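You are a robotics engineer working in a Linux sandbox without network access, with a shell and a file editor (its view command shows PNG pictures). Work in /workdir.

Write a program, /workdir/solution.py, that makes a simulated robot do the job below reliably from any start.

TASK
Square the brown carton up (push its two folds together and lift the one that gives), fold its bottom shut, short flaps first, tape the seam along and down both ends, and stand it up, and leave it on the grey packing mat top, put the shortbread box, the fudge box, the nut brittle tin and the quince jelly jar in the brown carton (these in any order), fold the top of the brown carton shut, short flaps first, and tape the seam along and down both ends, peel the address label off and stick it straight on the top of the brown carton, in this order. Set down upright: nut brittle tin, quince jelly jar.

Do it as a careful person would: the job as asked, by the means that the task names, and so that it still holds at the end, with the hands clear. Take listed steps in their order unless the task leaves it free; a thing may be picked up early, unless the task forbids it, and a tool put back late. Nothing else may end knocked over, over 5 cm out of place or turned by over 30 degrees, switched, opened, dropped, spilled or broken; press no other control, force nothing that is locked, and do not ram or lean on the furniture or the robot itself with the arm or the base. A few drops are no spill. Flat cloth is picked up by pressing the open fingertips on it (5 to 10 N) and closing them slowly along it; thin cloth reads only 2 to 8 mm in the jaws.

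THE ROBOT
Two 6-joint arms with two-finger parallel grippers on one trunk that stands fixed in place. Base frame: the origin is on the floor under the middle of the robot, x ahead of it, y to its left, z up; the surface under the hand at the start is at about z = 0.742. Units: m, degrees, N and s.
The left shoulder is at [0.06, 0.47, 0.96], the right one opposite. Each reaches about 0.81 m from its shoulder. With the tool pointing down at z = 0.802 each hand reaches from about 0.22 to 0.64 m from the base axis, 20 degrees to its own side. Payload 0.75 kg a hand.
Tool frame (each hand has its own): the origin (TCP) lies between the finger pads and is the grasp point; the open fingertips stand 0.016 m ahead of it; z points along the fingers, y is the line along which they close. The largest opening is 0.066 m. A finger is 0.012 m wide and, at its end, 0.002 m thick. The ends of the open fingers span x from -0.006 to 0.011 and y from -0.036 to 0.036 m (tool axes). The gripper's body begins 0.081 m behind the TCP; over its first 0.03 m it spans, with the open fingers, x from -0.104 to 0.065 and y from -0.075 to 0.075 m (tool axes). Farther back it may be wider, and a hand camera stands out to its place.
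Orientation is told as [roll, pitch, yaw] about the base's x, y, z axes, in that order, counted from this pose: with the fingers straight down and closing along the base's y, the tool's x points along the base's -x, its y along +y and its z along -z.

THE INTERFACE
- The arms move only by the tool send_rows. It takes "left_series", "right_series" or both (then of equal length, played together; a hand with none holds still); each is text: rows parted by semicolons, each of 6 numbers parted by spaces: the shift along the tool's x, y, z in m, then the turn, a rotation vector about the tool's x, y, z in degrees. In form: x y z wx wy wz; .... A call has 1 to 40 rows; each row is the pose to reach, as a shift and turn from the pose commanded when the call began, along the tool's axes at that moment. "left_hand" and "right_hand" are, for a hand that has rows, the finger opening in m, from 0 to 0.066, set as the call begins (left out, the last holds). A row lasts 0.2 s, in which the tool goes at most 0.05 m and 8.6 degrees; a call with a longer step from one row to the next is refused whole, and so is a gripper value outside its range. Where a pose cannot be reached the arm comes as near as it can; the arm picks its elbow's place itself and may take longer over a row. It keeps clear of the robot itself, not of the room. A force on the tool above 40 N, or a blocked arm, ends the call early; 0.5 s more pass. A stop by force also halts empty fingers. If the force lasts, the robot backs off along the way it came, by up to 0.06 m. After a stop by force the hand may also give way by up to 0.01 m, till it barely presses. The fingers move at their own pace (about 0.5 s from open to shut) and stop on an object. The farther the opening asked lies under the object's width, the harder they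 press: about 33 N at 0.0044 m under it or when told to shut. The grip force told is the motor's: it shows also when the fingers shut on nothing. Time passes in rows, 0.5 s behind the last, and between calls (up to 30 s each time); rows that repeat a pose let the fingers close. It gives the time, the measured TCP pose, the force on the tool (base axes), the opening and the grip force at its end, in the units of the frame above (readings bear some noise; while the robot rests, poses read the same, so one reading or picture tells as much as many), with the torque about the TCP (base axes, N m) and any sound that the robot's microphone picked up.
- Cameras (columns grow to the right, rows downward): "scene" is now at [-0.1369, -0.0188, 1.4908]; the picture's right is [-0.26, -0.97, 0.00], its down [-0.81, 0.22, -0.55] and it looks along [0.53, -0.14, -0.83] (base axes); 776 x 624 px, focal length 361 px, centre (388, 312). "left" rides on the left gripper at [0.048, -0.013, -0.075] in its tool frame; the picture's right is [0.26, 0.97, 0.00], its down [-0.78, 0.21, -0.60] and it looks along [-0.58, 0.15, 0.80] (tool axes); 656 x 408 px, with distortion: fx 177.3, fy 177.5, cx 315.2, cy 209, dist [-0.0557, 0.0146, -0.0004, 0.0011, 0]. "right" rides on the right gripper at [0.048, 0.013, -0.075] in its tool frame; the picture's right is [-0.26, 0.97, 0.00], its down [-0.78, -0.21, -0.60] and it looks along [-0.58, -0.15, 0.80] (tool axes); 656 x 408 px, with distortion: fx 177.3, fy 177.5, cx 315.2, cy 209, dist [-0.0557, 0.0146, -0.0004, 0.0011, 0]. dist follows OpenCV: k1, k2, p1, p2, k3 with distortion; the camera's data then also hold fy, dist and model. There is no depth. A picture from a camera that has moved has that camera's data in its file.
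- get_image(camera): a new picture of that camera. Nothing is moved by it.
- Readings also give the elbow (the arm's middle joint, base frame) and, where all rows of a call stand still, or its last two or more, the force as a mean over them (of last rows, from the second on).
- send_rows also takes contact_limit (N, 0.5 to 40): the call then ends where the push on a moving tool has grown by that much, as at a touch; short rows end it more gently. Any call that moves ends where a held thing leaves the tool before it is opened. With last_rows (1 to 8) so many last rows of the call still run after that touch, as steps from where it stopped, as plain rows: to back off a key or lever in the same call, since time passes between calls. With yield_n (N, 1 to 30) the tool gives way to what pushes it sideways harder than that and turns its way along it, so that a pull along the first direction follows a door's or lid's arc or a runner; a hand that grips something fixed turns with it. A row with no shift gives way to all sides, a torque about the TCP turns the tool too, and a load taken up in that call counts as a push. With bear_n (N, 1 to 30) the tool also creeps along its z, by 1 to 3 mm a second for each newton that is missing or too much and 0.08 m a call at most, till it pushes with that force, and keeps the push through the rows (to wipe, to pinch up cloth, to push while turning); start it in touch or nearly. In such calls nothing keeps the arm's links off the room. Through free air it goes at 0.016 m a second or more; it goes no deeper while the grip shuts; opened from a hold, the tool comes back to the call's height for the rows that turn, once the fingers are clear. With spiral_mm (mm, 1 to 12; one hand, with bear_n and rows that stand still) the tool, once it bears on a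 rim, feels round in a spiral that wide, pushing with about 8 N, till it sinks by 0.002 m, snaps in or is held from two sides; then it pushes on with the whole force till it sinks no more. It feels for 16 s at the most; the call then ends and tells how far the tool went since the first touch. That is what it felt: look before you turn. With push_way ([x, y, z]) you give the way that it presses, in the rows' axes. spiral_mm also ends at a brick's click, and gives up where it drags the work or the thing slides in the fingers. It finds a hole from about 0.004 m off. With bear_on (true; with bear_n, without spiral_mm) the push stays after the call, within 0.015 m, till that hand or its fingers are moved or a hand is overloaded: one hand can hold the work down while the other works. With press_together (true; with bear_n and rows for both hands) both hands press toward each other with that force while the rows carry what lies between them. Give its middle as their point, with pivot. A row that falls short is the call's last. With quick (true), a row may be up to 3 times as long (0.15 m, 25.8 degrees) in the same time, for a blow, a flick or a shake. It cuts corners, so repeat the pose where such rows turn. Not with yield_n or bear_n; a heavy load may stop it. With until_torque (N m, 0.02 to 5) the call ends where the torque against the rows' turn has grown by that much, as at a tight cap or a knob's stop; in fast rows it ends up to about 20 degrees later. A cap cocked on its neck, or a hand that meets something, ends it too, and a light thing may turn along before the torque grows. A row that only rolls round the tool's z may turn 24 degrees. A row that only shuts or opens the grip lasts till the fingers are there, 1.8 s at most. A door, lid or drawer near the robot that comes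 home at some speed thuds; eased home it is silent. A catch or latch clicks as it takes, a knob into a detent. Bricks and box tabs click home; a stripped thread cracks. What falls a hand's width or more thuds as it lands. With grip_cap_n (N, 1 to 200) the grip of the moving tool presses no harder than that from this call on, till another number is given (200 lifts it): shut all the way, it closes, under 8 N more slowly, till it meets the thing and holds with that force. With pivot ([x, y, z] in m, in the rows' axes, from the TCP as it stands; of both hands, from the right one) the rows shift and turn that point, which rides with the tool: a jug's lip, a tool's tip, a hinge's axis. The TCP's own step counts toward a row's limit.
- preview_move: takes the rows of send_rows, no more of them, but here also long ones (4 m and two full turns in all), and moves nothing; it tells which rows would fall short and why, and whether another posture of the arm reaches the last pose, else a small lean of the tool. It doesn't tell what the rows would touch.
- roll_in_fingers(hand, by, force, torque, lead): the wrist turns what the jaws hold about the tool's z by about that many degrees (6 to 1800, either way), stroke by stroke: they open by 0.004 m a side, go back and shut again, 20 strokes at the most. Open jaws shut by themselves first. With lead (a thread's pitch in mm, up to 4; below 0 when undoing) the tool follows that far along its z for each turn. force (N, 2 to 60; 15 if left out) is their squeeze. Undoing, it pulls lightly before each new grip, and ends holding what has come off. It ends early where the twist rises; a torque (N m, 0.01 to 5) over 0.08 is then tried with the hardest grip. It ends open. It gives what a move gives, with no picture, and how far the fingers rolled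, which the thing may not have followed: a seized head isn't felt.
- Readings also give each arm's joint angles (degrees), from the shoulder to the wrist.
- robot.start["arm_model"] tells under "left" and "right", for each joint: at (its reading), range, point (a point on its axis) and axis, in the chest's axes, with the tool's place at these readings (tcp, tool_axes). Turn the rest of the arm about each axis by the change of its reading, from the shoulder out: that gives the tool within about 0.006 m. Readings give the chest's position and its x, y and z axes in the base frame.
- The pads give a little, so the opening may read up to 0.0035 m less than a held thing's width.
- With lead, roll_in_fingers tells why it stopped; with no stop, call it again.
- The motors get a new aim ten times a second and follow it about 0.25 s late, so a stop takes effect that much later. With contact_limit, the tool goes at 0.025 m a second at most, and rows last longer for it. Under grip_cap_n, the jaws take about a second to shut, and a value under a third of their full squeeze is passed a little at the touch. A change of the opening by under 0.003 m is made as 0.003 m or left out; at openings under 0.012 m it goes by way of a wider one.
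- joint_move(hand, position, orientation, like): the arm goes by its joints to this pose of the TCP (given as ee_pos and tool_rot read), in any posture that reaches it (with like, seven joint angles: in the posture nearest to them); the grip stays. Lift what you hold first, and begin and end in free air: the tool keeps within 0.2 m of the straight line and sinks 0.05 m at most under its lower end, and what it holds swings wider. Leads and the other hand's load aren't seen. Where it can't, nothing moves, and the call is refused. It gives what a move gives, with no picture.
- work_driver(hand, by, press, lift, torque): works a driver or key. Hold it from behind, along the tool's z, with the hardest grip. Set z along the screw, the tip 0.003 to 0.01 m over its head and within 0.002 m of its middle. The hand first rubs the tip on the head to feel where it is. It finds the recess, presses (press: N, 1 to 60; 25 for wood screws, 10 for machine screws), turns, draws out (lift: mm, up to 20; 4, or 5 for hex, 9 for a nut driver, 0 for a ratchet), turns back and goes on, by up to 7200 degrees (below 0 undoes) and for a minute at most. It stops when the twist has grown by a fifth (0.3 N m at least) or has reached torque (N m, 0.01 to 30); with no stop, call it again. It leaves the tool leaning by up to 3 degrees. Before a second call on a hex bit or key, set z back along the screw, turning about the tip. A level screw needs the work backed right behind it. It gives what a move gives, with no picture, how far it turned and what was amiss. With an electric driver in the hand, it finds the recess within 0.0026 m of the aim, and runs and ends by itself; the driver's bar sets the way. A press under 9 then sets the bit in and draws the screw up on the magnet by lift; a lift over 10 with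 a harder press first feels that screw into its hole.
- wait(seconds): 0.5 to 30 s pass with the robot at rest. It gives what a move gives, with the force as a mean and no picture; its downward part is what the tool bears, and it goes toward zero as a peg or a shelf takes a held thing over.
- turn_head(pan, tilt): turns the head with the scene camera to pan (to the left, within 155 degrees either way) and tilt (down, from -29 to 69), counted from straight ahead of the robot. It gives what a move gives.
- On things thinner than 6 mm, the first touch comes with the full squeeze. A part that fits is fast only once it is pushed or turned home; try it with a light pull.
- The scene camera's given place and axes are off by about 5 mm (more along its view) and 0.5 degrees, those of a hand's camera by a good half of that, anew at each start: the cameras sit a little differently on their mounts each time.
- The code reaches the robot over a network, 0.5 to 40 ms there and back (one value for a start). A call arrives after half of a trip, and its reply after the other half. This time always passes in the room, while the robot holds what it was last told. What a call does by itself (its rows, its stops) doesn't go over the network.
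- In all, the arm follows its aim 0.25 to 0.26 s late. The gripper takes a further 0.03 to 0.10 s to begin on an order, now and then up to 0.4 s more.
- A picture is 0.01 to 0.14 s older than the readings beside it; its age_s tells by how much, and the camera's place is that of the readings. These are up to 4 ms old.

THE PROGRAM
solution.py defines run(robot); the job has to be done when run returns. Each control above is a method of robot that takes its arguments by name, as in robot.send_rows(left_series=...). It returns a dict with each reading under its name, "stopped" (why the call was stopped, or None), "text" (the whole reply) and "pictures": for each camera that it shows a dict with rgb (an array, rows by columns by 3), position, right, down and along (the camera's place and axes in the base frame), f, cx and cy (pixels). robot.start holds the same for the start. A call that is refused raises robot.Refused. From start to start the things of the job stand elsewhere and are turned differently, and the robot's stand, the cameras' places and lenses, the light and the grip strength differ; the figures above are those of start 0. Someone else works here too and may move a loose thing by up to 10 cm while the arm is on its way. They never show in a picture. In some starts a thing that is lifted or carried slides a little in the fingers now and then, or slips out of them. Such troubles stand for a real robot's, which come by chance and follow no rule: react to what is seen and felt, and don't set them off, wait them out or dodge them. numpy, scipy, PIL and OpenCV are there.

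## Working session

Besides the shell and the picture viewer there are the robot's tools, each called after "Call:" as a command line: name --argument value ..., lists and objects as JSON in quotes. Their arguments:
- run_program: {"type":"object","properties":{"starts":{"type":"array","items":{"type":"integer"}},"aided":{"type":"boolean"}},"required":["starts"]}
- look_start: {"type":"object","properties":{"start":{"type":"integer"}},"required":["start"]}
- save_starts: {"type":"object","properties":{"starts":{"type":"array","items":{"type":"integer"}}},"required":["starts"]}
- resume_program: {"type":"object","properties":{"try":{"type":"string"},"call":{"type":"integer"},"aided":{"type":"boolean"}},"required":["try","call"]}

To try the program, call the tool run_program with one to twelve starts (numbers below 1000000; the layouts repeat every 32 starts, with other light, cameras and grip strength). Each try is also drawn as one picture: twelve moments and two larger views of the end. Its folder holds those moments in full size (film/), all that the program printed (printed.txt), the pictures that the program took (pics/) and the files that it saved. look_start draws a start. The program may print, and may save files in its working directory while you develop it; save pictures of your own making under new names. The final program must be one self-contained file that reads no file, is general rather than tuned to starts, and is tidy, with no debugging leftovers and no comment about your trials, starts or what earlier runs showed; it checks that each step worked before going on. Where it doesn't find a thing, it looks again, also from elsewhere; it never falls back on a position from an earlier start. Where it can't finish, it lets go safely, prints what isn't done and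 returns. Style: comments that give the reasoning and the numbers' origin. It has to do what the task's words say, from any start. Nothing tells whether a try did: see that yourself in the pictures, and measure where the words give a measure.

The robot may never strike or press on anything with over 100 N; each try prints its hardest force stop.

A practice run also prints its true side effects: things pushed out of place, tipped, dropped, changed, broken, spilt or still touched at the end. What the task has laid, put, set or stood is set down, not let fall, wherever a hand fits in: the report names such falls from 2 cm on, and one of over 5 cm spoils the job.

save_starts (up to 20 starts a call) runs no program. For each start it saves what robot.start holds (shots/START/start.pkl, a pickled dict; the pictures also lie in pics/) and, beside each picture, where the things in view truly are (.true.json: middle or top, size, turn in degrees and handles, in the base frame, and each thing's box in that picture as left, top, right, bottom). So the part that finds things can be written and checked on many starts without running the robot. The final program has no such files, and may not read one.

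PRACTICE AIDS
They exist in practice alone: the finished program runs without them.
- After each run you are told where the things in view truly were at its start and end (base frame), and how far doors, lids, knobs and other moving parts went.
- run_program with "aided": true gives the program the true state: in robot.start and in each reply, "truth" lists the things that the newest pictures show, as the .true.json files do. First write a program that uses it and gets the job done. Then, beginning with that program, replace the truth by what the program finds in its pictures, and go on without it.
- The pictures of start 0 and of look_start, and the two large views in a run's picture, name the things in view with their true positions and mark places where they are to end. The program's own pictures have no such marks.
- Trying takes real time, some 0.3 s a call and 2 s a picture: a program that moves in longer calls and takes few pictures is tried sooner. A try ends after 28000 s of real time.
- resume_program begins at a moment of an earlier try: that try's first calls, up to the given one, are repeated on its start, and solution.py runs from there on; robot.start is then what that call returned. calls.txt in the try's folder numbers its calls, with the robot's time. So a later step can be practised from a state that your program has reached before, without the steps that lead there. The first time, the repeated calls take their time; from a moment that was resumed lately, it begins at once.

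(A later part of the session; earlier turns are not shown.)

```bash
cd /workdir && ls && wc -l dev/*.py && cat mk && cat dev/base.py
```

```text
__pycache__
dev
fk
lg
mk
old
pics
runs
shots
solution.py
start0
tmp
   567 dev/base.py
   113 dev/carton.py
   140 dev/dbg.py
    53 dev/dbgrun.py
    41 dev/fake.py
   153 dev/find.py
   244 dev/main.py
   252 dev/pack.py
   292 dev/see.py
   935 dev/steps.py
   227 dev/thing.py
    13 dev/x1.py
    23 dev/x2.py
    21 dev/x3.py
    48 dev/x4.py
  3122 total
#!/bin/bash
# ./mk [last stage] [extra dev files]: dev build
cd /workdir/dev; u=${1:-99}; shift; (cat base.py carton.py see.py find.py thing.py dbg.py steps.py pack.py main.py; echo "UNTIL = $u"; cat dbgrun.py; for x in "$@"; do cat $x.py; done) > ../solution.py; python3 -m py_compile ../solution.py
import math
import re
from collections import namedtuple
from copy import copy
from itertools import product

import cv2
import numpy as np
from scipy.optimize import least_squares, minimize
from scipy.spatial.distance import cdist
from scipy.spatial.transform import Rotation


# ---------------------------------------------------------------- geometry

def vec(*v):
    return np.array(v, float)


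EX, EY, EZ = np.eye(3)
DOWN = np.diag([-1.0, 1.0, -1.0])  # the tool's axes at roll = pitch = yaw = 0


def unit(v):
    return np.asarray(v, float) / np.linalg.norm(v)


def cos(deg):
    return math.cos(math.radians(deg))


def sin(deg):
    return math.sin(math.radians(deg))


def wrap(deg, period=360.0):
    return (deg + period / 2) % period - period / 2


def rx(deg):
    c, s = cos(deg), sin(deg)
    return np.array([[1, 0, 0], [0, c, -s], [0, s, c]])


def ry(deg):
    c, s = cos(deg), sin(deg)
    return np.array([[c, 0, s], [0, 1, 0], [-s, 0, c]])


def rz(deg):
    c, s = cos(deg), sin(deg)
    return np.array([[c, -s, 0], [s, c, 0], [0, 0, 1]])


def turn(rotvec):
    return Rotation.from_rotvec(rotvec, degrees=True).as_matrix()


def turn_between(Ra, Rb):
    """Rotation vector (degrees, in Ra's axes) that takes Ra to Rb."""
    return Rotation.from_matrix(Ra.T @ Rb).as_rotvec(degrees=True)


def from_rpy(rpy):
    return rz(rpy[2]) @ ry(rpy[1]) @ rx(rpy[0]) @ DOWN


def to_rpy(R):
    return Rotation.from_matrix(R @ DOWN).as_euler("xyz", degrees=True)


def heading(v):
    return math.degrees(math.atan2(v[1], v[0]))


def aim(azimuth, tilt, roll=0.0):
    """Tool axes with the fingers leaning `tilt` out of the vertical toward `azimuth`.

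    At roll 0 the jaws close level and the tall camera bracket (tool -x) is on the upper side.
    """
    return rz(azimuth) @ ry(-tilt) @ DOWN @ rz(roll)


def flat(azimuth):
    return vec(cos(azimuth), sin(azimuth), 0)


def tool(pointing, closing, bracket):
    """Tool axes from the fingers' direction, the jaws' line and the side for the tall bracket."""
    z = unit(pointing)
    x = unit(np.cross(closing, z))
    x = -x if x @ bracket > 0 else x
    return np.column_stack([x, np.cross(z, x), z])


def fingertip(y=0.0):
    """The end of a finger that stands `y` beside the tool's middle, in tool axes."""
    return vec(0.002, y, 0.016)


def edgewise(azimuth, tilt, side):
    """As aim(), with one finger under the other and the bracket to the left (side 1) or right."""
    return aim(azimuth, tilt, -90 * side)


def lower_tip(R, opening):
    return fingertip(-np.sign(R[2, 1]) * (opening / 2 + 0.002))


def put(point, R, part):
    """TCP pose that puts `part` (a point in tool axes) at `point`."""
    return np.asarray(point, float) - R @ part, R


def relative(frame, pose):
    return frame[1].T @ (pose[0] - frame[0]), frame[1].T @ pose[1]


def placed(frame, pose):
    return frame[0] + frame[1] @ pose[0], frame[1] @ pose[1]


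def nudged(pose, by):
    """A pose shifted (m) and turned (degrees) along its own axes by six numbers."""
    return placed(pose, (by[:3], turn(by[3:])))


# ---------------------------------------------------------------- arm model
# Link lengths and joint ranges are those of robot.start["arm_model"].

HANDS = ("left", "right")
SHOULDER = {"left": vec(0.06, 0.47, 0.96), "right": vec(0.06, -0.47, 0.96)}
SENSE = {"left": vec(-1, 1, 1, -1, 1, -1), "right": np.ones(6)}
UPPER_ARM, FOREARM, WRIST_TO_TCP = math.hypot(0.3, 0.06), 0.3, 0.2
ELBOW_KINK = math.degrees(math.atan2(0.06, 0.3))
JOINT_LOW, JOINT_HIGH = vec(-165, -100, 20, -165, -100, -165), vec(165, 70, 170, 165, 122, 165)


def links(hand, q):
    """Elbow, wrist and TCP positions and the tool's axes at the joint angles q."""
    q = q * SENSE[hand]
    elbow = SHOULDER[hand] + (rz(q[0]) @ ry(q[1] + ELBOW_KINK))[:, 2] * UPPER_ARM
    R = rz(q[0]) @ ry(q[1] + q[2])
    wrist = elbow + R[:, 2] * FOREARM
    R = R @ rz(q[3]) @ ry(q[4]) @ rz(q[5])
    return elbow, wrist, wrist + R[:, 2] * WRIST_TO_TCP, R


def solve_joints(hand, p, R, near=None):
    """Joint angles for a TCP pose, in the posture nearest to `near`; out of reach, the arm is stretched toward it."""
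    d = p - R[:, 2] * WRIST_TO_TCP - SHOULDER[hand]
    c = min(1.0, (d @ d - UPPER_ARM ** 2 - FOREARM ** 2) / (2 * UPPER_ARM * FOREARM))
    bend = math.acos(c)
    lean = math.atan2(math.hypot(d[0], d[1]), d[2])
    lean -= math.atan2(FOREARM * math.sin(bend), UPPER_ARM + FOREARM * c)
    arm = [heading(d), math.degrees(lean) - ELBOW_KINK, math.degrees(bend) + ELBOW_KINK]
    W = (rz(arm[0]) @ ry(arm[1] + arm[2])).T @ R
    pitch = math.degrees(math.acos(min(1.0, max(-1.0, W[2, 2]))))
    both = [vec(*arm, heading(s * W[:, 2]), s * pitch, heading([-s * W[2, 0], s * W[2, 1]])) * SENSE[hand]
            for s in (1, -1)]
    if near is None:
        return both[0]
    return min((near + wrap(q - near) for q in both), key=lambda q: np.abs(q - near).sum())


def joint_margin(q):
    return min((q - JOINT_LOW).min(), (JOINT_HIGH - q).min())


def overreach(hand, p, R):
    """How far (m) a pose lies beyond the stretched arm."""
    return np.linalg.norm(p - R[:, 2] * WRIST_TO_TCP - SHOULDER[hand]) - UPPER_ARM - FOREARM


def shoulder_load(hand, q):
    """The moment of the arm's own weight about the shoulder, in the gripper's weights times metres."""
    elbow, wrist, _, R = links(hand, q)
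    return (1.6 * wrist + 0.1 * R[:, 2] + 1.2 * elbow - 2.8 * SHOULDER[hand]) @ flat(q[0] * SENSE[hand][0])


def joint_lag(hand, q, way):
    """How far (degrees) each joint rests from its command after it has moved `way` (-1 to 1).

    A soft joint sags with the weight that it bears and trails by its friction, which grows
    with that weight too. The factors are a least-squares fit to free moves of these arms.
    """
    elbow, wrist, _, R = links(hand, q)
    a = q * SENSE[hand]
    pitch_axis = (rz(a[0]) @ ry(a[1] + a[2]) @ rz(a[3]))[:, 1]
    shoulder, moment = shoulder_load(hand, q), np.cross(EZ, 0.1 * R[:, 2])
    roll, pitch = moment @ unit(wrist - elbow) * SENSE[hand][3], moment @ pitch_axis
    sag = vec(0, 0.16 + 0.9 * shoulder, 0.53, 5.5 * roll, 2.9 * pitch - 0.07, 0.05)
    friction = vec(0.1, 0.22 + 0.62 * abs(shoulder), 0.5, 0.12 + 2.2 * abs(roll), 0.24, 0.16)
    return sag - friction * way


STIFFNESS = vec(86, 530, 454, 21, 74, 21)  # N m a radian, from how far the joints give under a push


def joint_give(hand, q, force, point):
    """How far (degrees) the joints' command must lead for `point` to push with `force`."""
    elbow, wrist, _, R = links(hand, q)
    a = q * SENSE[hand]
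    forearm = rz(a[0]) @ ry(a[1] + a[2])
    axes = np.array([EZ, forearm[:, 1], forearm[:, 1], forearm[:, 2], (forearm @ rz(a[3]))[:, 1], R[:, 2]])
    levers = point - np.array([SHOULDER[hand], SHOULDER[hand], elbow, wrist, wrist, wrist])
    return np.degrees((np.cross(levers, force) * axes).sum(axis=1) / STIFFNESS) * SENSE[hand]


# ---------------------------------------------------------------- choosing routes

TABLE, MAT = 0.740, 0.741
PLATE_EDGE, PLATE_TOP = 0.18, 0.83  # the robot's own base plate
# Outline of the gripper in tool axes: its rail, the hand camera, the tall bracket, the fingers' roots.
GRIPPER = np.array(
    [(x, y, z) for z in (-0.081, -0.111) for x in (-0.018, 0.018) for y in np.linspace(-0.075, 0.075, 7)]
    + [(x, y, z) for y in (-0.025, 0.025) for x, z in
       ((0.065, -0.075), (0.065, -0.1), (0.04, -0.075), (-0.045, -0.115), (-0.075, -0.112), (-0.104, -0.102), (-0.112, -0.13))])


def outline(p, R):
    return p + GRIPPER @ R.T


def outside(*beyond):
    """Distance from a solid, given how far a point lies beyond each of its sides."""
    beyond = np.array(beyond)
    return np.linalg.norm(np.maximum(beyond, 0), axis=0) + np.minimum(beyond.max(axis=0), 0)


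# An obstacle is a function that gives the distance of points from it.
def table(points):
    return np.minimum(points[:, 2] - TABLE, outside(points[:, 0] - PLATE_EDGE, points[:, 2] - PLATE_TOP))


def other_hand(*poses):
    cloud = np.vstack([outline(*pose) for pose in poses])
    return lambda points: cdist(points, cloud).min(axis=1) - 0.025


def clearance(poses, obstacles):
    """Room (m) around the gripper and around the wrist's motors, a ball of 0.06."""
    points = np.vstack([outline(*pose) for pose in poses])
    wrists = np.array([p - R[:, 2] * WRIST_TO_TCP for p, R in poses])
    return min(min(solid(points).min(), solid(wrists).min() - 0.06) for solid in (table, *obstacles))


def finger_room(poses, opening, obstacles):
    """Room (m) around the fingers, wedges that widen by 17 degrees outward and by 13 and 24 to their sides."""
    wedges = np.array([(x, side * (opening / 2 + 0.003 + 0.3 * back), 0.016 - back) for back in np.arange(0, 0.08, 0.015)
                       for x in (-0.006 - 0.23 * back, 0.002, 0.011 + 0.44 * back) for side in (1, -1)])
    points = np.vstack([p + wedges @ R.T for p, R in poses])
    return min((solid(points).min() for solid in obstacles), default=1)


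def rate_route(hand, poses, obstacles=(), least=-180.0, untouched=()):
    """How much room a route leaves (degrees in the joints, mm around the gripper), and its first posture.

    The fingers may go near the obstacles, since they work on them, but not near what is to stay `untouched`.
    """
    best = (least, None)
    poses = [pose[:2] for pose in poses]
    if any(overreach(hand, *pose) > 0 for pose in poses):
        return best
    poses = poses[:1] + [pose for a, b in zip(poses, poses[1:]) for pose in between(a, b, steps_between(a, b, 0.05, 12))]
    room = 1000 * min(clearance(poses, obstacles), finger_room(poses, 0.06, untouched))
    q = solve_joints(hand, *poses[0])
    for first in (q, wrap(q * vec(1, 1, 1, 1, -1, 1) + vec(0, 0, 0, 180, 0, 180))):
        margin, last = room, first
        for pose in poses:
            q = solve_joints(hand, *pose, last)
            # Near its straight posture the wrist would have to whirl round: no more than 35 degrees a step.
            margin = min(margin, joint_margin(q), 35 - np.abs(q - last).max(), abs(q[4]) - 4 if q[4] * last[4] > 0 else -2.5)
            if margin <= best[0]:
                break
            last = q
        else:
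            best = (margin, first)
    return best


Plan = namedtuple("Plan", "route posture option room")


def choose(hand, route, options, obstacles=(), enough=10, least=-3, untouched=()):
    """The plan for the first option whose route leaves enough room, else for the roomiest."""
    best = (-180.0, None, None)
    for option in options:
        margin, q = rate_route(hand, route(*option), obstacles, best[0], untouched)
        if margin > best[0]:
            best = (margin, option, q)
        if margin >= enough:
            break
    note("choose", hand, route.__name__, best, route, obstacles)
    if best[0] < least:
        raise NoWay("the %s hand has no way to %s" % (hand, route.__name__.replace("_", " ")))
    return Plan(route(*best[1]), best[2], best[1], best[0])


# ---------------------------------------------------------------- moving

NO_PUSH = np.zeros((2, 3))


def pushing(pose, force, part=fingertip()):
    """A pose at which `part` of the tool pushes with `force` (N, base axes)."""
    return pose[0], pose[1], np.array([pose[1].T @ force, part])


class Stuck(Exception):
    """A step did not work."""


class NoWay(Stuck):
    """There is no route for a step, so nothing has moved."""


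class Arm:
    """What is wanted of one arm (goal) and what the robot was last told (command)."""

    def __init__(self, hand):
        self.hand = hand
        self.goal = self.command = self.q = None
        self.push = NO_PUSH
        self.way = np.zeros(6)    # the way in which each joint last moved
        self.trim = np.zeros(3)   # what the lag model misses at this place
        self.error = np.zeros(9)  # true minus read: six joint angles and the shoulder's place

    def truly(self, pose, q):
        """The true pose of something on the hand, from its read pose and the read joints."""
        p, R = placed(links(self.hand, q + self.error[:6])[2:], relative(links(self.hand, q)[2:], pose))
        return p + self.error[6:], R

    def joints_for(self, p, R, near):
        return solve_joints(self.hand, p - self.error[6:], R, near) - self.error[:6]

    def row(self, p, R, push=NO_PUSH):
        """Take the next goal; return the command that brings the soft arm there.

        With `push` (a force and a point, in tool axes) it also leans on what it touches there.
        """
        q = self.joints_for(p + self.trim, R, self.q)
        if joint_margin(q) < -12 or overreach(self.hand, p, R) > 0.02:
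            raise Stuck("the %s hand cannot reach %s %s" % (self.hand, np.round(p, 3), q.round()))
        q = q.clip(np.minimum(JOINT_LOW, self.q), np.maximum(JOINT_HIGH, self.q))
        self.goal, self.push = (p, R), push
        self.way = np.clip(self.way + (q - self.q) / 0.15, -1, 1)
        self.q = q
        lead = joint_give(self.hand, q, R @ push[0], p + R @ push[1])
        return links(self.hand, q + lead - joint_lag(self.hand, q, self.way))[2:]


class Body:
    """Both arms, and what is known of the table. Poses are (position, axes); None keeps what is there."""

    def __init__(self, robot):
        self.robot = robot
        self.now = robot.start
        self.arm = {hand: Arm(hand) for hand in HANDS}
        self.holding = None  # the thing that a hand carries, as it stood before
        self.mount = {camera: np.zeros(6) for camera in ("scene", *HANDS)}  # each camera's error of place and aim
        self.mat = None  # the mat's x, y and turn
        self.carton = None
        self.expected = None  # the carton as the step in hand will leave it
        self.things = {}  # what else stands on the table, by name
        self.packed = {}  # the goods in the carton, and the slot of each
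        self.gun_home = None
        self.pinch = None  # how the left hand holds the label, from the peeling till it lies on the lid
        self.label_laid = False
        self.mishaps = 0  # since the last progress
        self.take_over(HANDS)

    def around(self, *but):
        """All obstacles except the carton and the things named. The instruction card stands 0.33 beyond the mat's middle."""
        def card(points):
            return outside(self.mat[0] + 0.31 - points[:, 0], points[:, 2] - 1.0)
        return [card] + [thing for name, thing in self.things.items() if name not in but]

    def choose(self, hand, route, options, also=(), **limits):
        return choose(hand, route, options, [*self.around(), *also], untouched=self.around(), **limits)

    def take_over(self, hands):
        """After a stop the robot holds the measured pose: go on from there."""
        for hand in hands:
            arm = self.arm[hand]
            arm.q, arm.way, arm.trim = self.joints(hand), np.zeros(6), np.zeros(3)
            arm.command = arm.row(*self.pose(hand))

    def pose(self, hand):
        read = vec(*self.now[hand + "_ee_pos"]), from_rpy(self.now[hand + "_tool_rot"])
        return self.arm[hand].truly(read, self.joints(hand))

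    def goal(self, hand):
        return self.arm[hand].goal

    def joints(self, hand):
        return np.delete(self.now[hand + "_joint angles"], 2)

    def where(self, hand, part):
        p, R = self.pose(hand)
        return p + R @ part

    def lag(self, hand):
        """Measured minus wanted position: what the hand touches pushes it this way."""
        return self.pose(hand)[0] - self.goal(hand)[0]

    def opening(self, hand):
        return self.now[hand + "_opening"]

    def send(self, goals, jaws, options, stumbles=3):
        """Play equally long lists of goals; False if a touch that was asked for ended them."""
        rows, source = {hand: [] for hand in goals}, []
        last = {hand: self.arm[hand].command for hand in goals}
        for index, poses in enumerate(zip(*goals.values())):
            new = {hand: self.arm[hand].row(*pose) for hand, pose in zip(goals, poses)}
            parts = max(steps_between(last[hand], new[hand], 0.048, 8.3) for hand in goals)
            for hand in goals:
                rows[hand] += between(last[hand], new[hand], parts)
            source += [index] * parts
            last = new
        for first in range(0, len(source), 40):
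            call = {hand + "_hand": float(width) for hand, width in jaws.items()}
            for hand in goals:
                p0, R0 = self.arm[hand].command
                chunk = rows[hand][first:first + 40]
                call[hand + "_series"] = ";".join(
                    " ".join("%.6f" % v for v in (*(R0.T @ (p - p0)), *turn_between(R0, R))) for p, R in chunk)
                self.arm[hand].command = chunk[-1]
            self.now = self.robot.send_rows(**call, **options)
            # A row that falls a little short, or a thing that only brushed both fingers, is no reason to give up.
            stumble = re.search(r"out of reach.*?row (\d+)", self.now["text"])
            if not self.holding and "left the tool" in (self.now["stopped"] or ""):
                stumble = re.search(r"row (\d+)", self.now["stopped"])
            if stumble or self.now["stopped"]:
                self.take_over(goals)
                if not stumble:
                    if "contact_limit" in options and "left the tool" not in self.now["stopped"]:
                        return False
                    raise Stuck(self.now["stopped"])
                if not stumbles:
                    raise Stuck("a move keeps falling short")
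                reached = source[min(first + int(stumble[1]), len(source) - 1)]
                return self.send({hand: goals[hand][reached:] for hand in goals}, jaws, options, stumbles - 1)
        return True

    def move_both(self, waypoints, jaws=None, step=0.035, swing=6.5, **options):
        """Straight lines through waypoints ({hand: pose}), the hands in step with each other."""
        jaws = jaws or {}
        at = {hand: self.goal(hand) for hand in HANDS if hand in jaws or any(hand in w for w in waypoints)}
        goals = {hand: [] for hand in at}
        for waypoint in waypoints:
            to = {}
            for hand, (p0, R0) in at.items():
                p, R = waypoint.get(hand, (None, None))[:2]
                to[hand] = (p0 if p is None else np.asarray(p, float), R0 if R is None else R)
            pushes = {hand: (waypoint[hand][2:] or (NO_PUSH,))[0] if hand in waypoint else self.arm[hand].push for hand in at}
            parts = max(max(steps_between(at[hand], to[hand], step, swing),
                            math.ceil(np.linalg.norm(pushes[hand][0] - self.arm[hand].push[0]) / 2)) for hand in at)
            for hand in at:
                ramp = np.linspace(self.arm[hand].push, pushes[hand], parts + 1)[1:]
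                goals[hand] += [(*pose, push) for pose, push in zip(between(at[hand], to[hand], parts), ramp)]
                self.arm[hand].push = pushes[hand]
            at = to
        return self.send(goals, jaws, options)

    def move(self, hand, *poses, jaws=None, **options):
        return self.move_both([{hand: pose} for pose in poses], None if jaws is None else {hand: jaws}, **options)

    def shift(self, hand, by, **options):
        return self.move(hand, (self.goal(hand)[0] + by, None), **options)

    def grip(self, hand, width, **options):
        return self.move(hand, (None, None), (None, None), jaws=width, **options)

    def settle(self, *hands, within=0.0015):
        """In free air: trim away the last millimetres between reading and goal."""
        for _ in range(3):
            off = [hand for hand in hands if np.linalg.norm(self.lag(hand)) > within]
            if not off:
                return
            for hand in off:
                self.arm[hand].trim = np.clip(self.arm[hand].trim - 0.8 * self.lag(hand), -0.022, 0.022)
            self.move_both([{hand: (None, None) for hand in off}])

    def jump(self, hand, p, R, like=None):
        """Go by the joints. This also makes the robot's command exactly known again."""
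        arm = self.arm[hand]
        q = arm.joints_for(p, R, arm.q if like is None else like)
        if joint_margin(q) < -12 or overreach(hand, p, R) > 0.02:
            raise Stuck("the %s hand cannot reach %s %s" % (hand, np.round(p, 3), q.round()))
        solids = [table, other_hand(*[self.goal(other) for other in HANDS if other != hand])]
        solids += [*self.around(), self.carton] if self.carton else []

        def room(*postures):
            poses = [links(hand, at)[2:] for a, b in zip(postures, postures[1:]) for at in np.linspace(a, b, 10)]
            tips = np.array([pose[0] for pose in poses])
            return vec(*[min(clearance(poses, [solid]), solid(tips).min() - 0.03) for solid in solids])

        # Where the direct way sweeps close to something, or is refused, go by way of a posture with the wrist raised.
        ways = [[q]] + [[(arm.q + q) / 2 - vec(0, back, back / 3, 0, 0, 0), q] for back in (10, 25, 40)]
        enough = np.minimum(np.minimum(room(arm.q, arm.q), room(q, q)) - 0.005, 0.03)
        for way in sorted(ways, key=lambda way: (enough - room(arm.q, *way)).clip(0).max()):
            note('jump', hand, len(way), enough.min(), room(arm.q, *way).min())
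            if all(self.by_joints(hand, posture) for posture in way):
                return
        raise Stuck("the %s arm finds no way to %s" % (hand, np.round(p, 3)))

    def begin(self, hand, plan):
        self.jump(hand, *plan.route[0][:2], like=plan.posture)

    def by_joints(self, hand, q):
        p, R = links(hand, q)[2:]
        try:
            self.now = self.robot.joint_move(hand=hand, position=p.tolist(), orientation=to_rpy(R).tolist(),
                                             like=np.insert(q, 2, 0.0).tolist())
        except self.robot.Refused as e:
            note("refused", hand, self.arm[hand].q.round(), q.round(), str(e)[:300])
            return False
        arm = self.arm[hand]
        arm.goal, arm.command = arm.truly((p, R), q), (p, R)
        arm.q, arm.way, arm.trim, arm.push = q, np.zeros(6), np.zeros(3), NO_PUSH
        if self.now["stopped"]:
            self.take_over([hand])
            if self.holding or "left the tool" not in self.now["stopped"]:
                raise Stuck(self.now["stopped"])
        return not self.now["stopped"]

    def force(self, hand):
        return vec(*self.now[hand + "_wrist_force"])

    def press(self, hand, way, most, give=0.009):
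        """Creep along `way` until the hand stays `give` behind or bears 18 N; False if nothing is met.

        Friction alone leaves a hand up to 5 mm behind and shows as up to 12 N, so less proves nothing.
        """
        for _ in range(math.ceil(most / 0.004)):
            self.shift(hand, 0.004 * way)
            if -self.lag(hand) @ way > give or -self.force(hand) @ way > 18:
                return True
        return False

    def glide(self, hand, by, step=0.005):
        """Move level in short steps, trimming the height after each: good to about a millimetre."""
        parts = math.ceil(np.linalg.norm(by) / step)
        for part in range(parts):
            self.shift(hand, by / parts)
            note('glide', np.round(self.lag(hand) * 1000, 1))
            if part:
                self.arm[hand].trim = self.arm[hand].trim - 0.6 * self.lag(hand)[2] * EZ

    def wait(self, seconds):
        self.now = self.robot.wait(seconds=seconds)

    def picture(self, camera):
        return self.robot.get_image(camera=camera)["pictures"][camera]


def steps_between(a, b, step, swing):
    return max(1, math.ceil(max(np.linalg.norm(b[0] - a[0]) / step,
                                np.linalg.norm(turn_between(a[1], b[1])) / swing)))


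def between(a, b, parts):
    w = turn_between(a[1], b[1])
    return [(a[0] + (b[0] - a[0]) * t, a[1] @ turn(w * t)) for t in np.arange(1, parts + 1) / parts]
```

```bash
cd /workdir && sed -n 1,470p dev/steps.py
```

```text
# ---------------------------------------------------------------- looking

def see_carton(b, *others):
    """Find the carton, as it is believed to stand or as one of `others`. If need be search wider, then with the head turned.

    Of a true fit about a quarter of the edges show, of a false one an eighth.
    """
    guesses, fits = [b.carton] + [other for other in others if other is not b.carton], []
    wide = {"reach": 0.17, "turns": range(-90, 91, 7), "skews": range(-60, 61, 15)}
    for pan, search in ((None, {}), (None, wide), (-20, wide)):
        view = look(b, pan=pan)
        fits.append(find_carton(view, b.mat, guesses, **search))
        note('carton', b, view, guesses, *fits[-1])
        if fits[-1][1] > 0.19:
            break
    carton, shown = max(fits, key=lambda fit: fit[1])
    if shown < 0.13:
        raise Stuck("the carton is not to be made out")
    b.carton = carton
    return carton


def see_things(b, *names):
    """Find these things on the table, if need be with the head turned. What stays hidden is taken to be where it was last seen."""
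    missing = list(names)
    for pan in (None, 15, -25):
        view = look(b, pan=pan)
        view.hide(vertices(*b.carton.boards()), 0)
        for name in list(missing):
            taken = [thing for thing in b.things.values() if thing.name not in missing]
            thing, score = find_thing(view, b.mat, blank(name), taken, b.things.get(name))
            note('thing', b, view, thing, score)
            if score > 0.5:
                b.things[name] = thing
                missing.remove(name)
        if not missing:
            return


def whereabouts(b, name):
    if name not in b.things:
        see_things(b, name)
    if name not in b.things:
        raise Stuck("the %s is not to be seen" % name)
    return b.things[name]


def recheck(b, hand, thing, share=1.0):
    """The thing as the hand close to it sees it: someone may have moved it meanwhile.

    From here 0.3 and more of a thing's edges show (0.18 of the gun's), and chance gives less. One that
    keeps falling short although the head sees it there may lie on its side, and is given the benefit of the doubt.
    """
    view = look(b, hand)
    found, shown = refine_thing(Edges(view), thing, 0.009)
    note('recheck', b, view, found, shown)
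    if shown < share * (0.12 if b.mishaps > 1 else 0.15 if isinstance(thing, Gun) else 0.27):
        del b.things[thing.name]
        raise Stuck("the %s is not where it was" % thing.name)
    b.things[thing.name] = found
    return found


# ---------------------------------------------------------------- common moves

def raised(pose, by):
    return pose[0] + by * EZ, pose[1]


def backed(pose, by):
    return pose[0] - by * pose[1][:, 2], pose[1]


def park(b, *hands):
    for hand in hands:
        if np.linalg.norm(b.goal(hand)[0] - PARK[hand][0]) > 0.05:
            b.jump(hand, *PARK[hand], like=solve_joints(hand, *PARK[hand]))


def back_off(b, hand):
    """Back the way the fingers point, then up and toward the hand's own side."""
    pose = b.pose(hand)
    b.take_over([hand])
    for by, step in ((0.01 * EZ, 0.015), (0.1 * EZ + 0.04 * unit(SHOULDER[hand] - pose[0]), 0.035)):
        p, R = backed(pose, 0.04)
        try:
            b.move(hand, (p + by + unit(SHOULDER[hand] - p) * max(0, 1.5 * overreach(hand, p + by, R)), R), step=step)
        except Stuck as trouble:
            print("While backing off: %s." % trouble)


def withdraw(b):
    """After a step that went wrong: set down what is held, let go, back off and park. The label stays in the hand."""
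    b.take_over(HANDS)
    if isinstance(b.holding, Gun) and b.opening("right") > 0.015:
        lay_gun(b)
    carried, b.holding = b.holding, None
    for hand in HANDS[::-1]:
        if np.linalg.norm(b.goal(hand)[0] - PARK[hand][0]) > 0.05:
            if carried and grips(b, hand, carried):
                b.shift(hand, (TABLE + 0.025 - b.goal(hand)[0][2]) * EZ, step=0.01, contact_limit=12)
            if hand == "right" or not b.pinch:
                b.grip(hand, min(0.066, b.opening(hand) + 0.012))
            back_off(b, hand)
    park(b, *HANDS)


def grips(b, hand, thing):
    return abs(b.opening(hand) - thing.size[1] + 0.002) < 0.006 or FAKE


def still_there(b):
    """The arms hide much of the carton, so it is only looked for where it was."""
    view = look(b)
    seen, shown = find_carton(view, b.mat, [b.carton])
    note('carton', b, view, [b.carton], seen, shown)
    return shown > 0.12 and seen.is_near(b.carton, 0.012, 6)


def take_positions(b, plans, expected):
    """Bring the hands to their routes' starts and see that the carton is still there. Gives the routes side by side.

    If this keeps failing although the look with the arms parked finds it there, that look is trusted.
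    """
    for hand, plan in plans.items():
        b.begin(hand, plan)
    if b.mishaps < 3 and not still_there(b):
        raise Stuck("the carton is not where it was")
    b.expected = expected
    return [dict(zip(plans, poses)) for poses in zip(*[plan.route for plan in plans.values()])]


def finish(b):
    """Park, and see whether the carton is as expected or still as before."""
    before, b.carton = b.carton, b.expected
    park(b, *HANDS)
    b.expected = see_carton(b, before)


def turning(start, end, gap=0.0):
    """Poses of the carton from one rest to another, just clear of the mat in between."""
    poses = [end.but(centre=p, R=R) for p, R in between((start.centre, start.R), (end.centre, end.R), 9)]
    return [pose.but(centre=pose.centre + (MAT + gap - pose.lowest()) * EZ) for pose in poses]


# ---------------------------------------------------------------- choosing the carton's place for a step

def supposing(b, carton):
    trial = copy(b)
    trial.carton = carton
    return trial


def gap_to(thing, cartons):
    points = np.vstack([thing.rim() + share * thing.size[2] * EZ for share in (0.1, 0.9)])
    return min(carton(points).min() for carton in cartons)


def places(b, carton, x, y, yaws):
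    """Places on the mat for the carton, the nearest to (x, y) and the first yaw first."""
    grid = [at for at in product(x + np.arange(-0.04, 0.07, 0.02), y + np.arange(-0.15, 0.07, 0.03), yaws)
            if at[0] > b.mat[0] - 0.065 and abs(at[1] - b.mat[1]) < 0.15]
    return [carton.moved(*at) for at in sorted(grid, key=lambda at: np.linalg.norm((at - vec(x, y, yaws[0])) * (1.3, 1, 0.003)))]


def best_place(b, options, *planners):
    """The first of these places that leaves the steps room to spare, else the roomiest. Goods in the way are moved."""
    def room_at(place, things):
        # The carton may stay as close to a thing as it is now.
        for gap, poses in ((0.015, [place]), (0.004, turning(b.carton, place)[1::2])):
            if any(gap_to(thing, poses) < min(gap, gap_to(thing, [b.carton]) - 0.002) for thing in things.values()):
                return -math.inf
        trial = supposing(b, place)
        trial.things = things
        try:
            return min(plan.room for planner in planners for plan in planner(trial).values())
        except NoWay:
            return -math.inf

    def roomiest(things):
        best = (-math.inf, None)
        for place in options:
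            best = max(best, (room_at(place, things), place), key=lambda option: option[0])
            if best[0] > 3:
                break
        note('place', b, planners, options, best)
        return best

    room, place = roomiest(b.things)
    if room < 0:
        fixtures = {name: thing for name, thing in b.things.items() if name not in GOODS}
        most, wanted = roomiest(fixtures)

        def harmless(thing):
            return room_at(wanted, {**fixtures, thing.name: thing}) > min(most, 3) - 1

        for name in GOODS if most > room + 2 else ():
            if name in b.things and not harmless(b.things[name]):
                move_aside(b, b.things[name], harmless)
                room, place = roomiest(b.things)
    if place is None:
        raise NoWay("there is no place from which to go on with the carton")
    return place


# ---------------------------------------------------------------- putting the carton up

def plan_drag(b, target):
    carton = b.carton

    def drag_the_carton(tilt, near, turned):
        spot = carton.centre + carton.R @ vec(0.01, 0.004, near)
        R = aim(heading(spot - SHOULDER["right"]) + turned - wrap(target.yaw - carton.yaw) / 2, tilt)
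        start = put(spot, R, fingertip())
        end = placed((target.centre, target.R), relative((carton.centre, carton.R), start))
        return [raised(start, 0.12), raised(start, 0.012), start, pushing(start, -9 * EZ), pushing(end, -9 * EZ), raised(end, 0.01), raised(end, 0.1)]
    return {"right": b.choose("right", drag_the_carton, product((15, 28, 40), (0, 0.04), (0, 20, -20)))}


def drag_flat(b, target):
    """Slide the flat carton under the open right hand's fingertips: they hold better on it than it does on the mat."""
    route = take_positions(b, plan_drag(b, target), target)
    b.move_both(route[1:2], {"right": 0.066})
    b.settle("right")
    b.move_both(route[2:5], step=0.008, swing=2.5); show(b, 'dragged')
    b.move_both(route[5:])
    finish(b)


def feel_mat(b, hand, point, R, tip):
    """The height at which this fingertip reads when it is on the mat beside `point`."""
    b.move(hand, put((*point[:2], MAT + 0.015), R, tip))
    b.move(hand, put((*point[:2], MAT), R, tip), step=0.005)
    if not b.press(hand, -EZ, 0.03):
        raise Stuck("the %s hand does not find the mat" % hand)
    return b.where(hand, tip)[2]


def ledge_of(carton):
    """A long flap is 4 mm longer than the short one that lies on it, which leaves a ledge."""
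    return carton.corner(0) + carton.R @ vec(0.11, 0, HINGE[0] + FLAP)


def under_fold(carton, angle, turned, lowest, floor=MAT, out=0.0):
    """The right hand's lower finger under the right fold, with the short wall there raised by `angle`.

    Card hardly slides on a steep finger, so the fold keeps its place near the tip until the wall lies against the finger.
    """
    along, near = carton.R[:, 0], carton.R[:, 2]
    swing, tilt = turned + min(angle, 60) / 3, np.interp(angle, (0, 40), (lowest, 75))
    slope = max(angle, math.degrees(math.atan2(cos(tilt), sin(tilt) * sin(swing))))
    overlap = np.interp(angle, (0, 35, 65), (0.013, 0.016, 0.025))
    point = carton.corner(1) + 0.03 * near + along * (SHORT * cos(angle) - overlap * cos(slope) + BOARD * sin(angle) + out)
    point[2] = floor + max(0.0015, SHORT * sin(angle) - overlap * sin(slope) + BOARD * max(0, -cos(angle)))
    R = edgewise(heading(-near) + swing, tilt, 1)
    return put(point, R, lower_tip(R, 0.06))


def opened(carton, skew=90.0):
    """The lying carton with its walls raised."""
    return carton.but(skew=skew, centre=carton.corner(0) + carton.R @ (LONG * EX + SHORT * flat(skew)) / 2)


def plan_lifting(b, carton):
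    def lift_the_fold(lowest, turned):
        start = under_fold(carton, 0, turned, lowest, out=0.03)
        return [raised(start, 0.12), start] + [under_fold(carton, angle, turned, lowest) for angle in range(5, 136, 10)]
    return b.choose("right", lift_the_fold, product((58, 52, 45), (62, 55, 48)), enough=7)


def plan_opening(b):
    carton, near = b.carton, b.carton.R[:, 2]

    def rising_flaps(points):
        return outside((ledge_of(carton) - points) @ -near + 0.002, points[:, 2] - MAT - SHORT - 0.01)

    def pin_the_ledge(turned, tilt):
        R = edgewise(heading(-near) + turned, tilt, -1)
        return [put(ledge_of(carton) + near * out + z * EZ, R, lower_tip(R, 0)) for out, z in ((0.02, 0.1), (0.02, -0.002), (0, -0.002))]

    # Finding the ledge pushes the carton a centimetre away and turns it by 4 degrees.
    pushed = carton.moved(*(carton.centre - 0.012 * near + 0.004 * carton.R[:, 0])[:2], carton.yaw - 4)
    return {"right": plan_lifting(b, pushed),
            "left": b.choose("left", pin_the_ledge, product((0, -10), (45, 48, 42)), [rising_flaps], enough=7)}


def pin_lower_layer(b, plan):
    """The left fingertips come to press on the lower long flap."""
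    R = take_positions(b, {"left": plan}, opened(b.carton))[0]["left"][1]
    carton, tip = b.carton, lower_tip(R, 0)
    b.grip("left", 0.0)
    mat = feel_mat(b, "left", ledge_of(carton) + 0.02 * carton.R[:, 2], R, tip)
    # The fingertip glides in between the two layers' heights, so that the upper layer stops it over the ledge.
    height = 0.0075
    for _ in range(4):
        ledge, near = ledge_of(carton), carton.R[:, 2]
        b.move("left", put((*(ledge + 0.03 * near)[:2], mat + height), R, tip), step=0.01)
        b.glide("left", -0.042 * near)
        b.move("left", pushing(put((*(ledge - 0.015 * near)[:2], mat), R, tip), -14 * EZ, tip), step=0.005)
        level = b.where("left", tip)[2] - mat
        log('mat', mat, 'ledge', level); show(b, 'pin')
        if FAKE or 0.001 < level < 0.006:
            return
        height += 0.002 if level < 0.001 else -0.002
        b.move("left", put((*(ledge - 0.012 * near)[:2], mat + 0.025), R, tip))
        b.shift("left", 0.04 * near)
        carton = see_carton(b)
    raise Stuck("the left fingertip does not come to rest on the ledge")


def open_flat(b):
    """Hold the lower layer down, lift the right fold and push it over toward the left one.

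    The creases spring back by 45 degrees, so the walls go on to their stop at 135.
    """
    pin_lower_layer(b, plan_opening(b)["left"])
    carton = see_carton(b)
    plan = plan_lifting(b, carton)
    p, R = plan.route[1]
    b.begin("right", plan)
    b.grip("right", 0.06)
    floor = feel_mat(b, "right", p + R @ lower_tip(R, 0.06), R, lower_tip(R, 0.06))

    def lift(angles, step, out=0.0):
        b.move("right", *[under_fold(carton, angle, *plan.option[::-1], floor, out) for angle in angles], step=step)

    lift([0], 0.005, 0.03)
    lift([0], 0.005); show(b, 'under %.4f' % floor)
    lift([5, 10], 0.005); show(b, 'th10')
    lift([20], 0.006); show(b, 'th20')
    lift([30, 40], 0.006); show(b, 'th40')
    b.carton = opened(carton, 40)
    rising = see_carton(b, carton).is_near(opened(carton, 40), 0.025, 10)
    if rising:
        carton = b.carton
        lift(range(50, 91, 10), 0.012); show(b, 'th90')
        lift((100, 110, 120), 0.012)
        for angle in range(123, 137, 2):
            lift([angle], 0.012)
            if np.linalg.norm(b.force("right")) > 12:  # short of the stop it takes 6 to 8 N
                break
        show(b, 'th%d' % angle)
        b.wait(10); show(b, 'held')  # the creases creep while they are held
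    lift(range(120, 69, -10) if rising else range(30, -1, -10), 0.02); show(b, 'back')
    b.expected = opened(carton, 90 if rising else 10)
    b.move("left", (None, None), raised(backed(b.goal("left"), 0.04), 0.01))
    b.move("right", backed(b.goal("right"), 0.05))
    b.move_both([{hand: raised(b.goal(hand), 0.12) for hand in HANDS}])
    finish(b)


def flap_grip(carton, i, swing, side, offset, bend=0.0):
    """Jaws on flap i, bent outward by `bend`; the fingers cross its edge `swing` off square."""
    hinge, way, normal = carton.flap(i, carton.flaps[i] - bend)
    edge = carton.wall(i)[1]
    return hinge + way * (FLAP - 0.02) + edge * offset, tool(edge * sin(swing) - way * cos(swing), normal, edge * side)


def plan_carry(b, target, flaps, hands=("right", "left")):
    """One hand pinches one of these flaps and brings the carton to `target`.

    It slides only on a shut end: open flaps would fold under it.
    """
    carton = b.carton
    lift = 0 if carton.upright and carton.flaps[4] > 45 else 0.008
    way = turning(carton, target, lift)

    def carry_the_carton(i, swing, side, bend):
        # A flap springs back from 20 degrees outward, which spares the wrist; the carton's weight bends it by 5.
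        offset = 0.3 * (carton.centre - carton.wall(i)[0]) @ carton.wall(i)[1] * 2
        start, end = (flap_grip(pose, i, swing, side, offset, angle) for pose, angle in ((carton, bend), (target, 0 if lift else bend)))
        astride, free = (flap_grip(pose, i, swing, side, offset)[0] for pose in (carton, target))
        return ([raised(backed((astride, start[1]), 0.06), 0.04), backed((astride, start[1]), 0.05), (astride, start[1]), start]
                + [flap_grip(pose, i, swing, side, offset, max(5, bend - 5 * k) if lift else bend) for k, pose in enumerate(way)]
                + [end, (free, end[1]), backed((free, end[1]), 0.07)])

    options = [(i, swing, side, bend) for swing, bend, side, i in product((0, 15, -15, 25, -25), (0, 20), (1, -1), flaps)
               if carton(outline(*flap_grip(carton, i, swing, side, 0, bend))).min() > 0.008]
    for hand in hands:
        try:
            return {hand: b.choose(hand, carry_the_carton, options, least=-3 if lift else 4)}
        except NoWay:
            if hand == hands[-1]:
                raise


def carry(b, target, plans):
    (hand,) = plans
    route = take_positions(b, plans, target)
    b.move_both(route[1:3], {hand: 0.05}); show(b, 'astride')
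    b.move_both(route[3:4] * 3, {hand: 0.0}, step=0.01); show(b, 'grip')
    if b.opening(hand) < 0.001 and not FAKE:
        raise Stuck("the %s hand missed the flap" % hand)
    b.move_both(route[4:-3], step=0.02, swing=4); show(b, 'over')
    b.move_both(route[-3:-2], step=0.005); show(b, 'down')
    b.move_both(route[-2:-1] * 3, {hand: 0.04}, step=0.01)
    b.move_both(route[-1:])
    finish(b)


def slide(b, target, flaps=range(4)):
    """Bring the standing carton to a place by a pinched flap, in stages where the wrist cannot do it in one."""
    for done in range(5):
        if target is b.carton or done and b.carton.is_near(target, 0.012, 5):
            return
        for stage in turning(b.carton, b.carton.moved(*target.centre[:2], target.yaw))[::-3]:
            try:
                plans = plan_carry(b, stage, flaps)
                break
            except NoWay:
                continue
        else:
            return
        carry(b, stage, plans)


# ---------------------------------------------------------------- folding an end shut

def on_flap(carton, i, angle, R, out=0.0):
    """The fingertips on flap i at this angle, pushing unless they stay `out`; they slide toward the hinge so as not to go deep."""
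    hinge, way, normal = carton.flap(i, angle)
    lever, bend = np.interp(angle, (0, 90, 135), (0.058, 0.055, 0.045)), angle - carton.flaps[i]
    # What a hinge resists with (N m), as felt: stiff at first, most of all a long one that was never bent, then yielding.
    bends, torques = ((0, 25, 100), (0, 0.13, 0.27)) if i % 2 else ((0, 16 if abs(carton.flaps[i]) < 20 else 60), (0, 0.42))
    torque = 0 if out else np.interp(bend, bends, torques)
    return pushing(put(hinge + way * lever + normal * (0.005 + out), R, fingertip()), -normal * torque / lever)


def plan_short_folds(b):
    """Both at once, so that the carton stays put, and as far in as the goods allow: they spring back by 45 per cent.

    With both ends open the carton shears unless the fingertips hold on the flaps, for which they must lie within 12 degrees of level.
    """
    carton, plans = b.carton, {}
    tilts = (72, 55, 55, 42) if b.packed else (82, 82, 82, 52)
    for hand in HANDS:
        i = carton.side_of((1, 3), hand)
        first = carton.flaps[i]

        def fold_a_short_flap(last, turned, roll):
            def at(angle, out=0.0):
                R = aim(heading(-carton.wall(i)[2]) + turned, np.interp(angle, (-55, 0, 42, 80, 120), (*tilts, last)), roll)
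                return on_flap(carton, i, angle, R, out)
            away = backed(at(first, 0.012), 0.04)
            return ([raised(away, 0.06), away, at(first, 0.012)] + [at(angle) for angle in np.linspace(first, 134, 11)]
                    + [at(75, 0.005), raised(backed(at(75), 0.05), 0.03)])
        others = [other_hand(*[pose[:2] for pose in plans["left"].route[-4:]])] if plans else []
        plans[hand] = b.choose(hand, fold_a_short_flap, product((30, 40), (0, 12, -12) if b.packed else (0,), (180, 0)), [carton.folded(135, 1, 3), *others], enough=8)
    return plans


def fold_short_flaps(b):
    route = take_positions(b, plan_short_folds(b), b.carton.folded(75, 1, 3))
    b.move_both(route[1:3], {hand: 0.04 for hand in HANDS}); show(b, 'beside')
    b.move_both(route[3:9], step=0.008); show(b, 'half')
    b.move_both(route[9:-2], step=0.008); show(b, 'over')
    b.wait(3)
    b.move_both(route[-2:], step=0.02)
    finish(b)


def plan_crease(b, i):
    """The right hand's jaws come down astride a short wall; the inner finger takes the half-folded flap along."""
    carton = b.carton
    hinge, along, out = carton.flap(i)[0], *carton.wall(i)[1:]

    def crease_a_flap(lean, side):
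        R = tool(along * side * sin(lean) - EZ * cos(lean), out, along * side)
```

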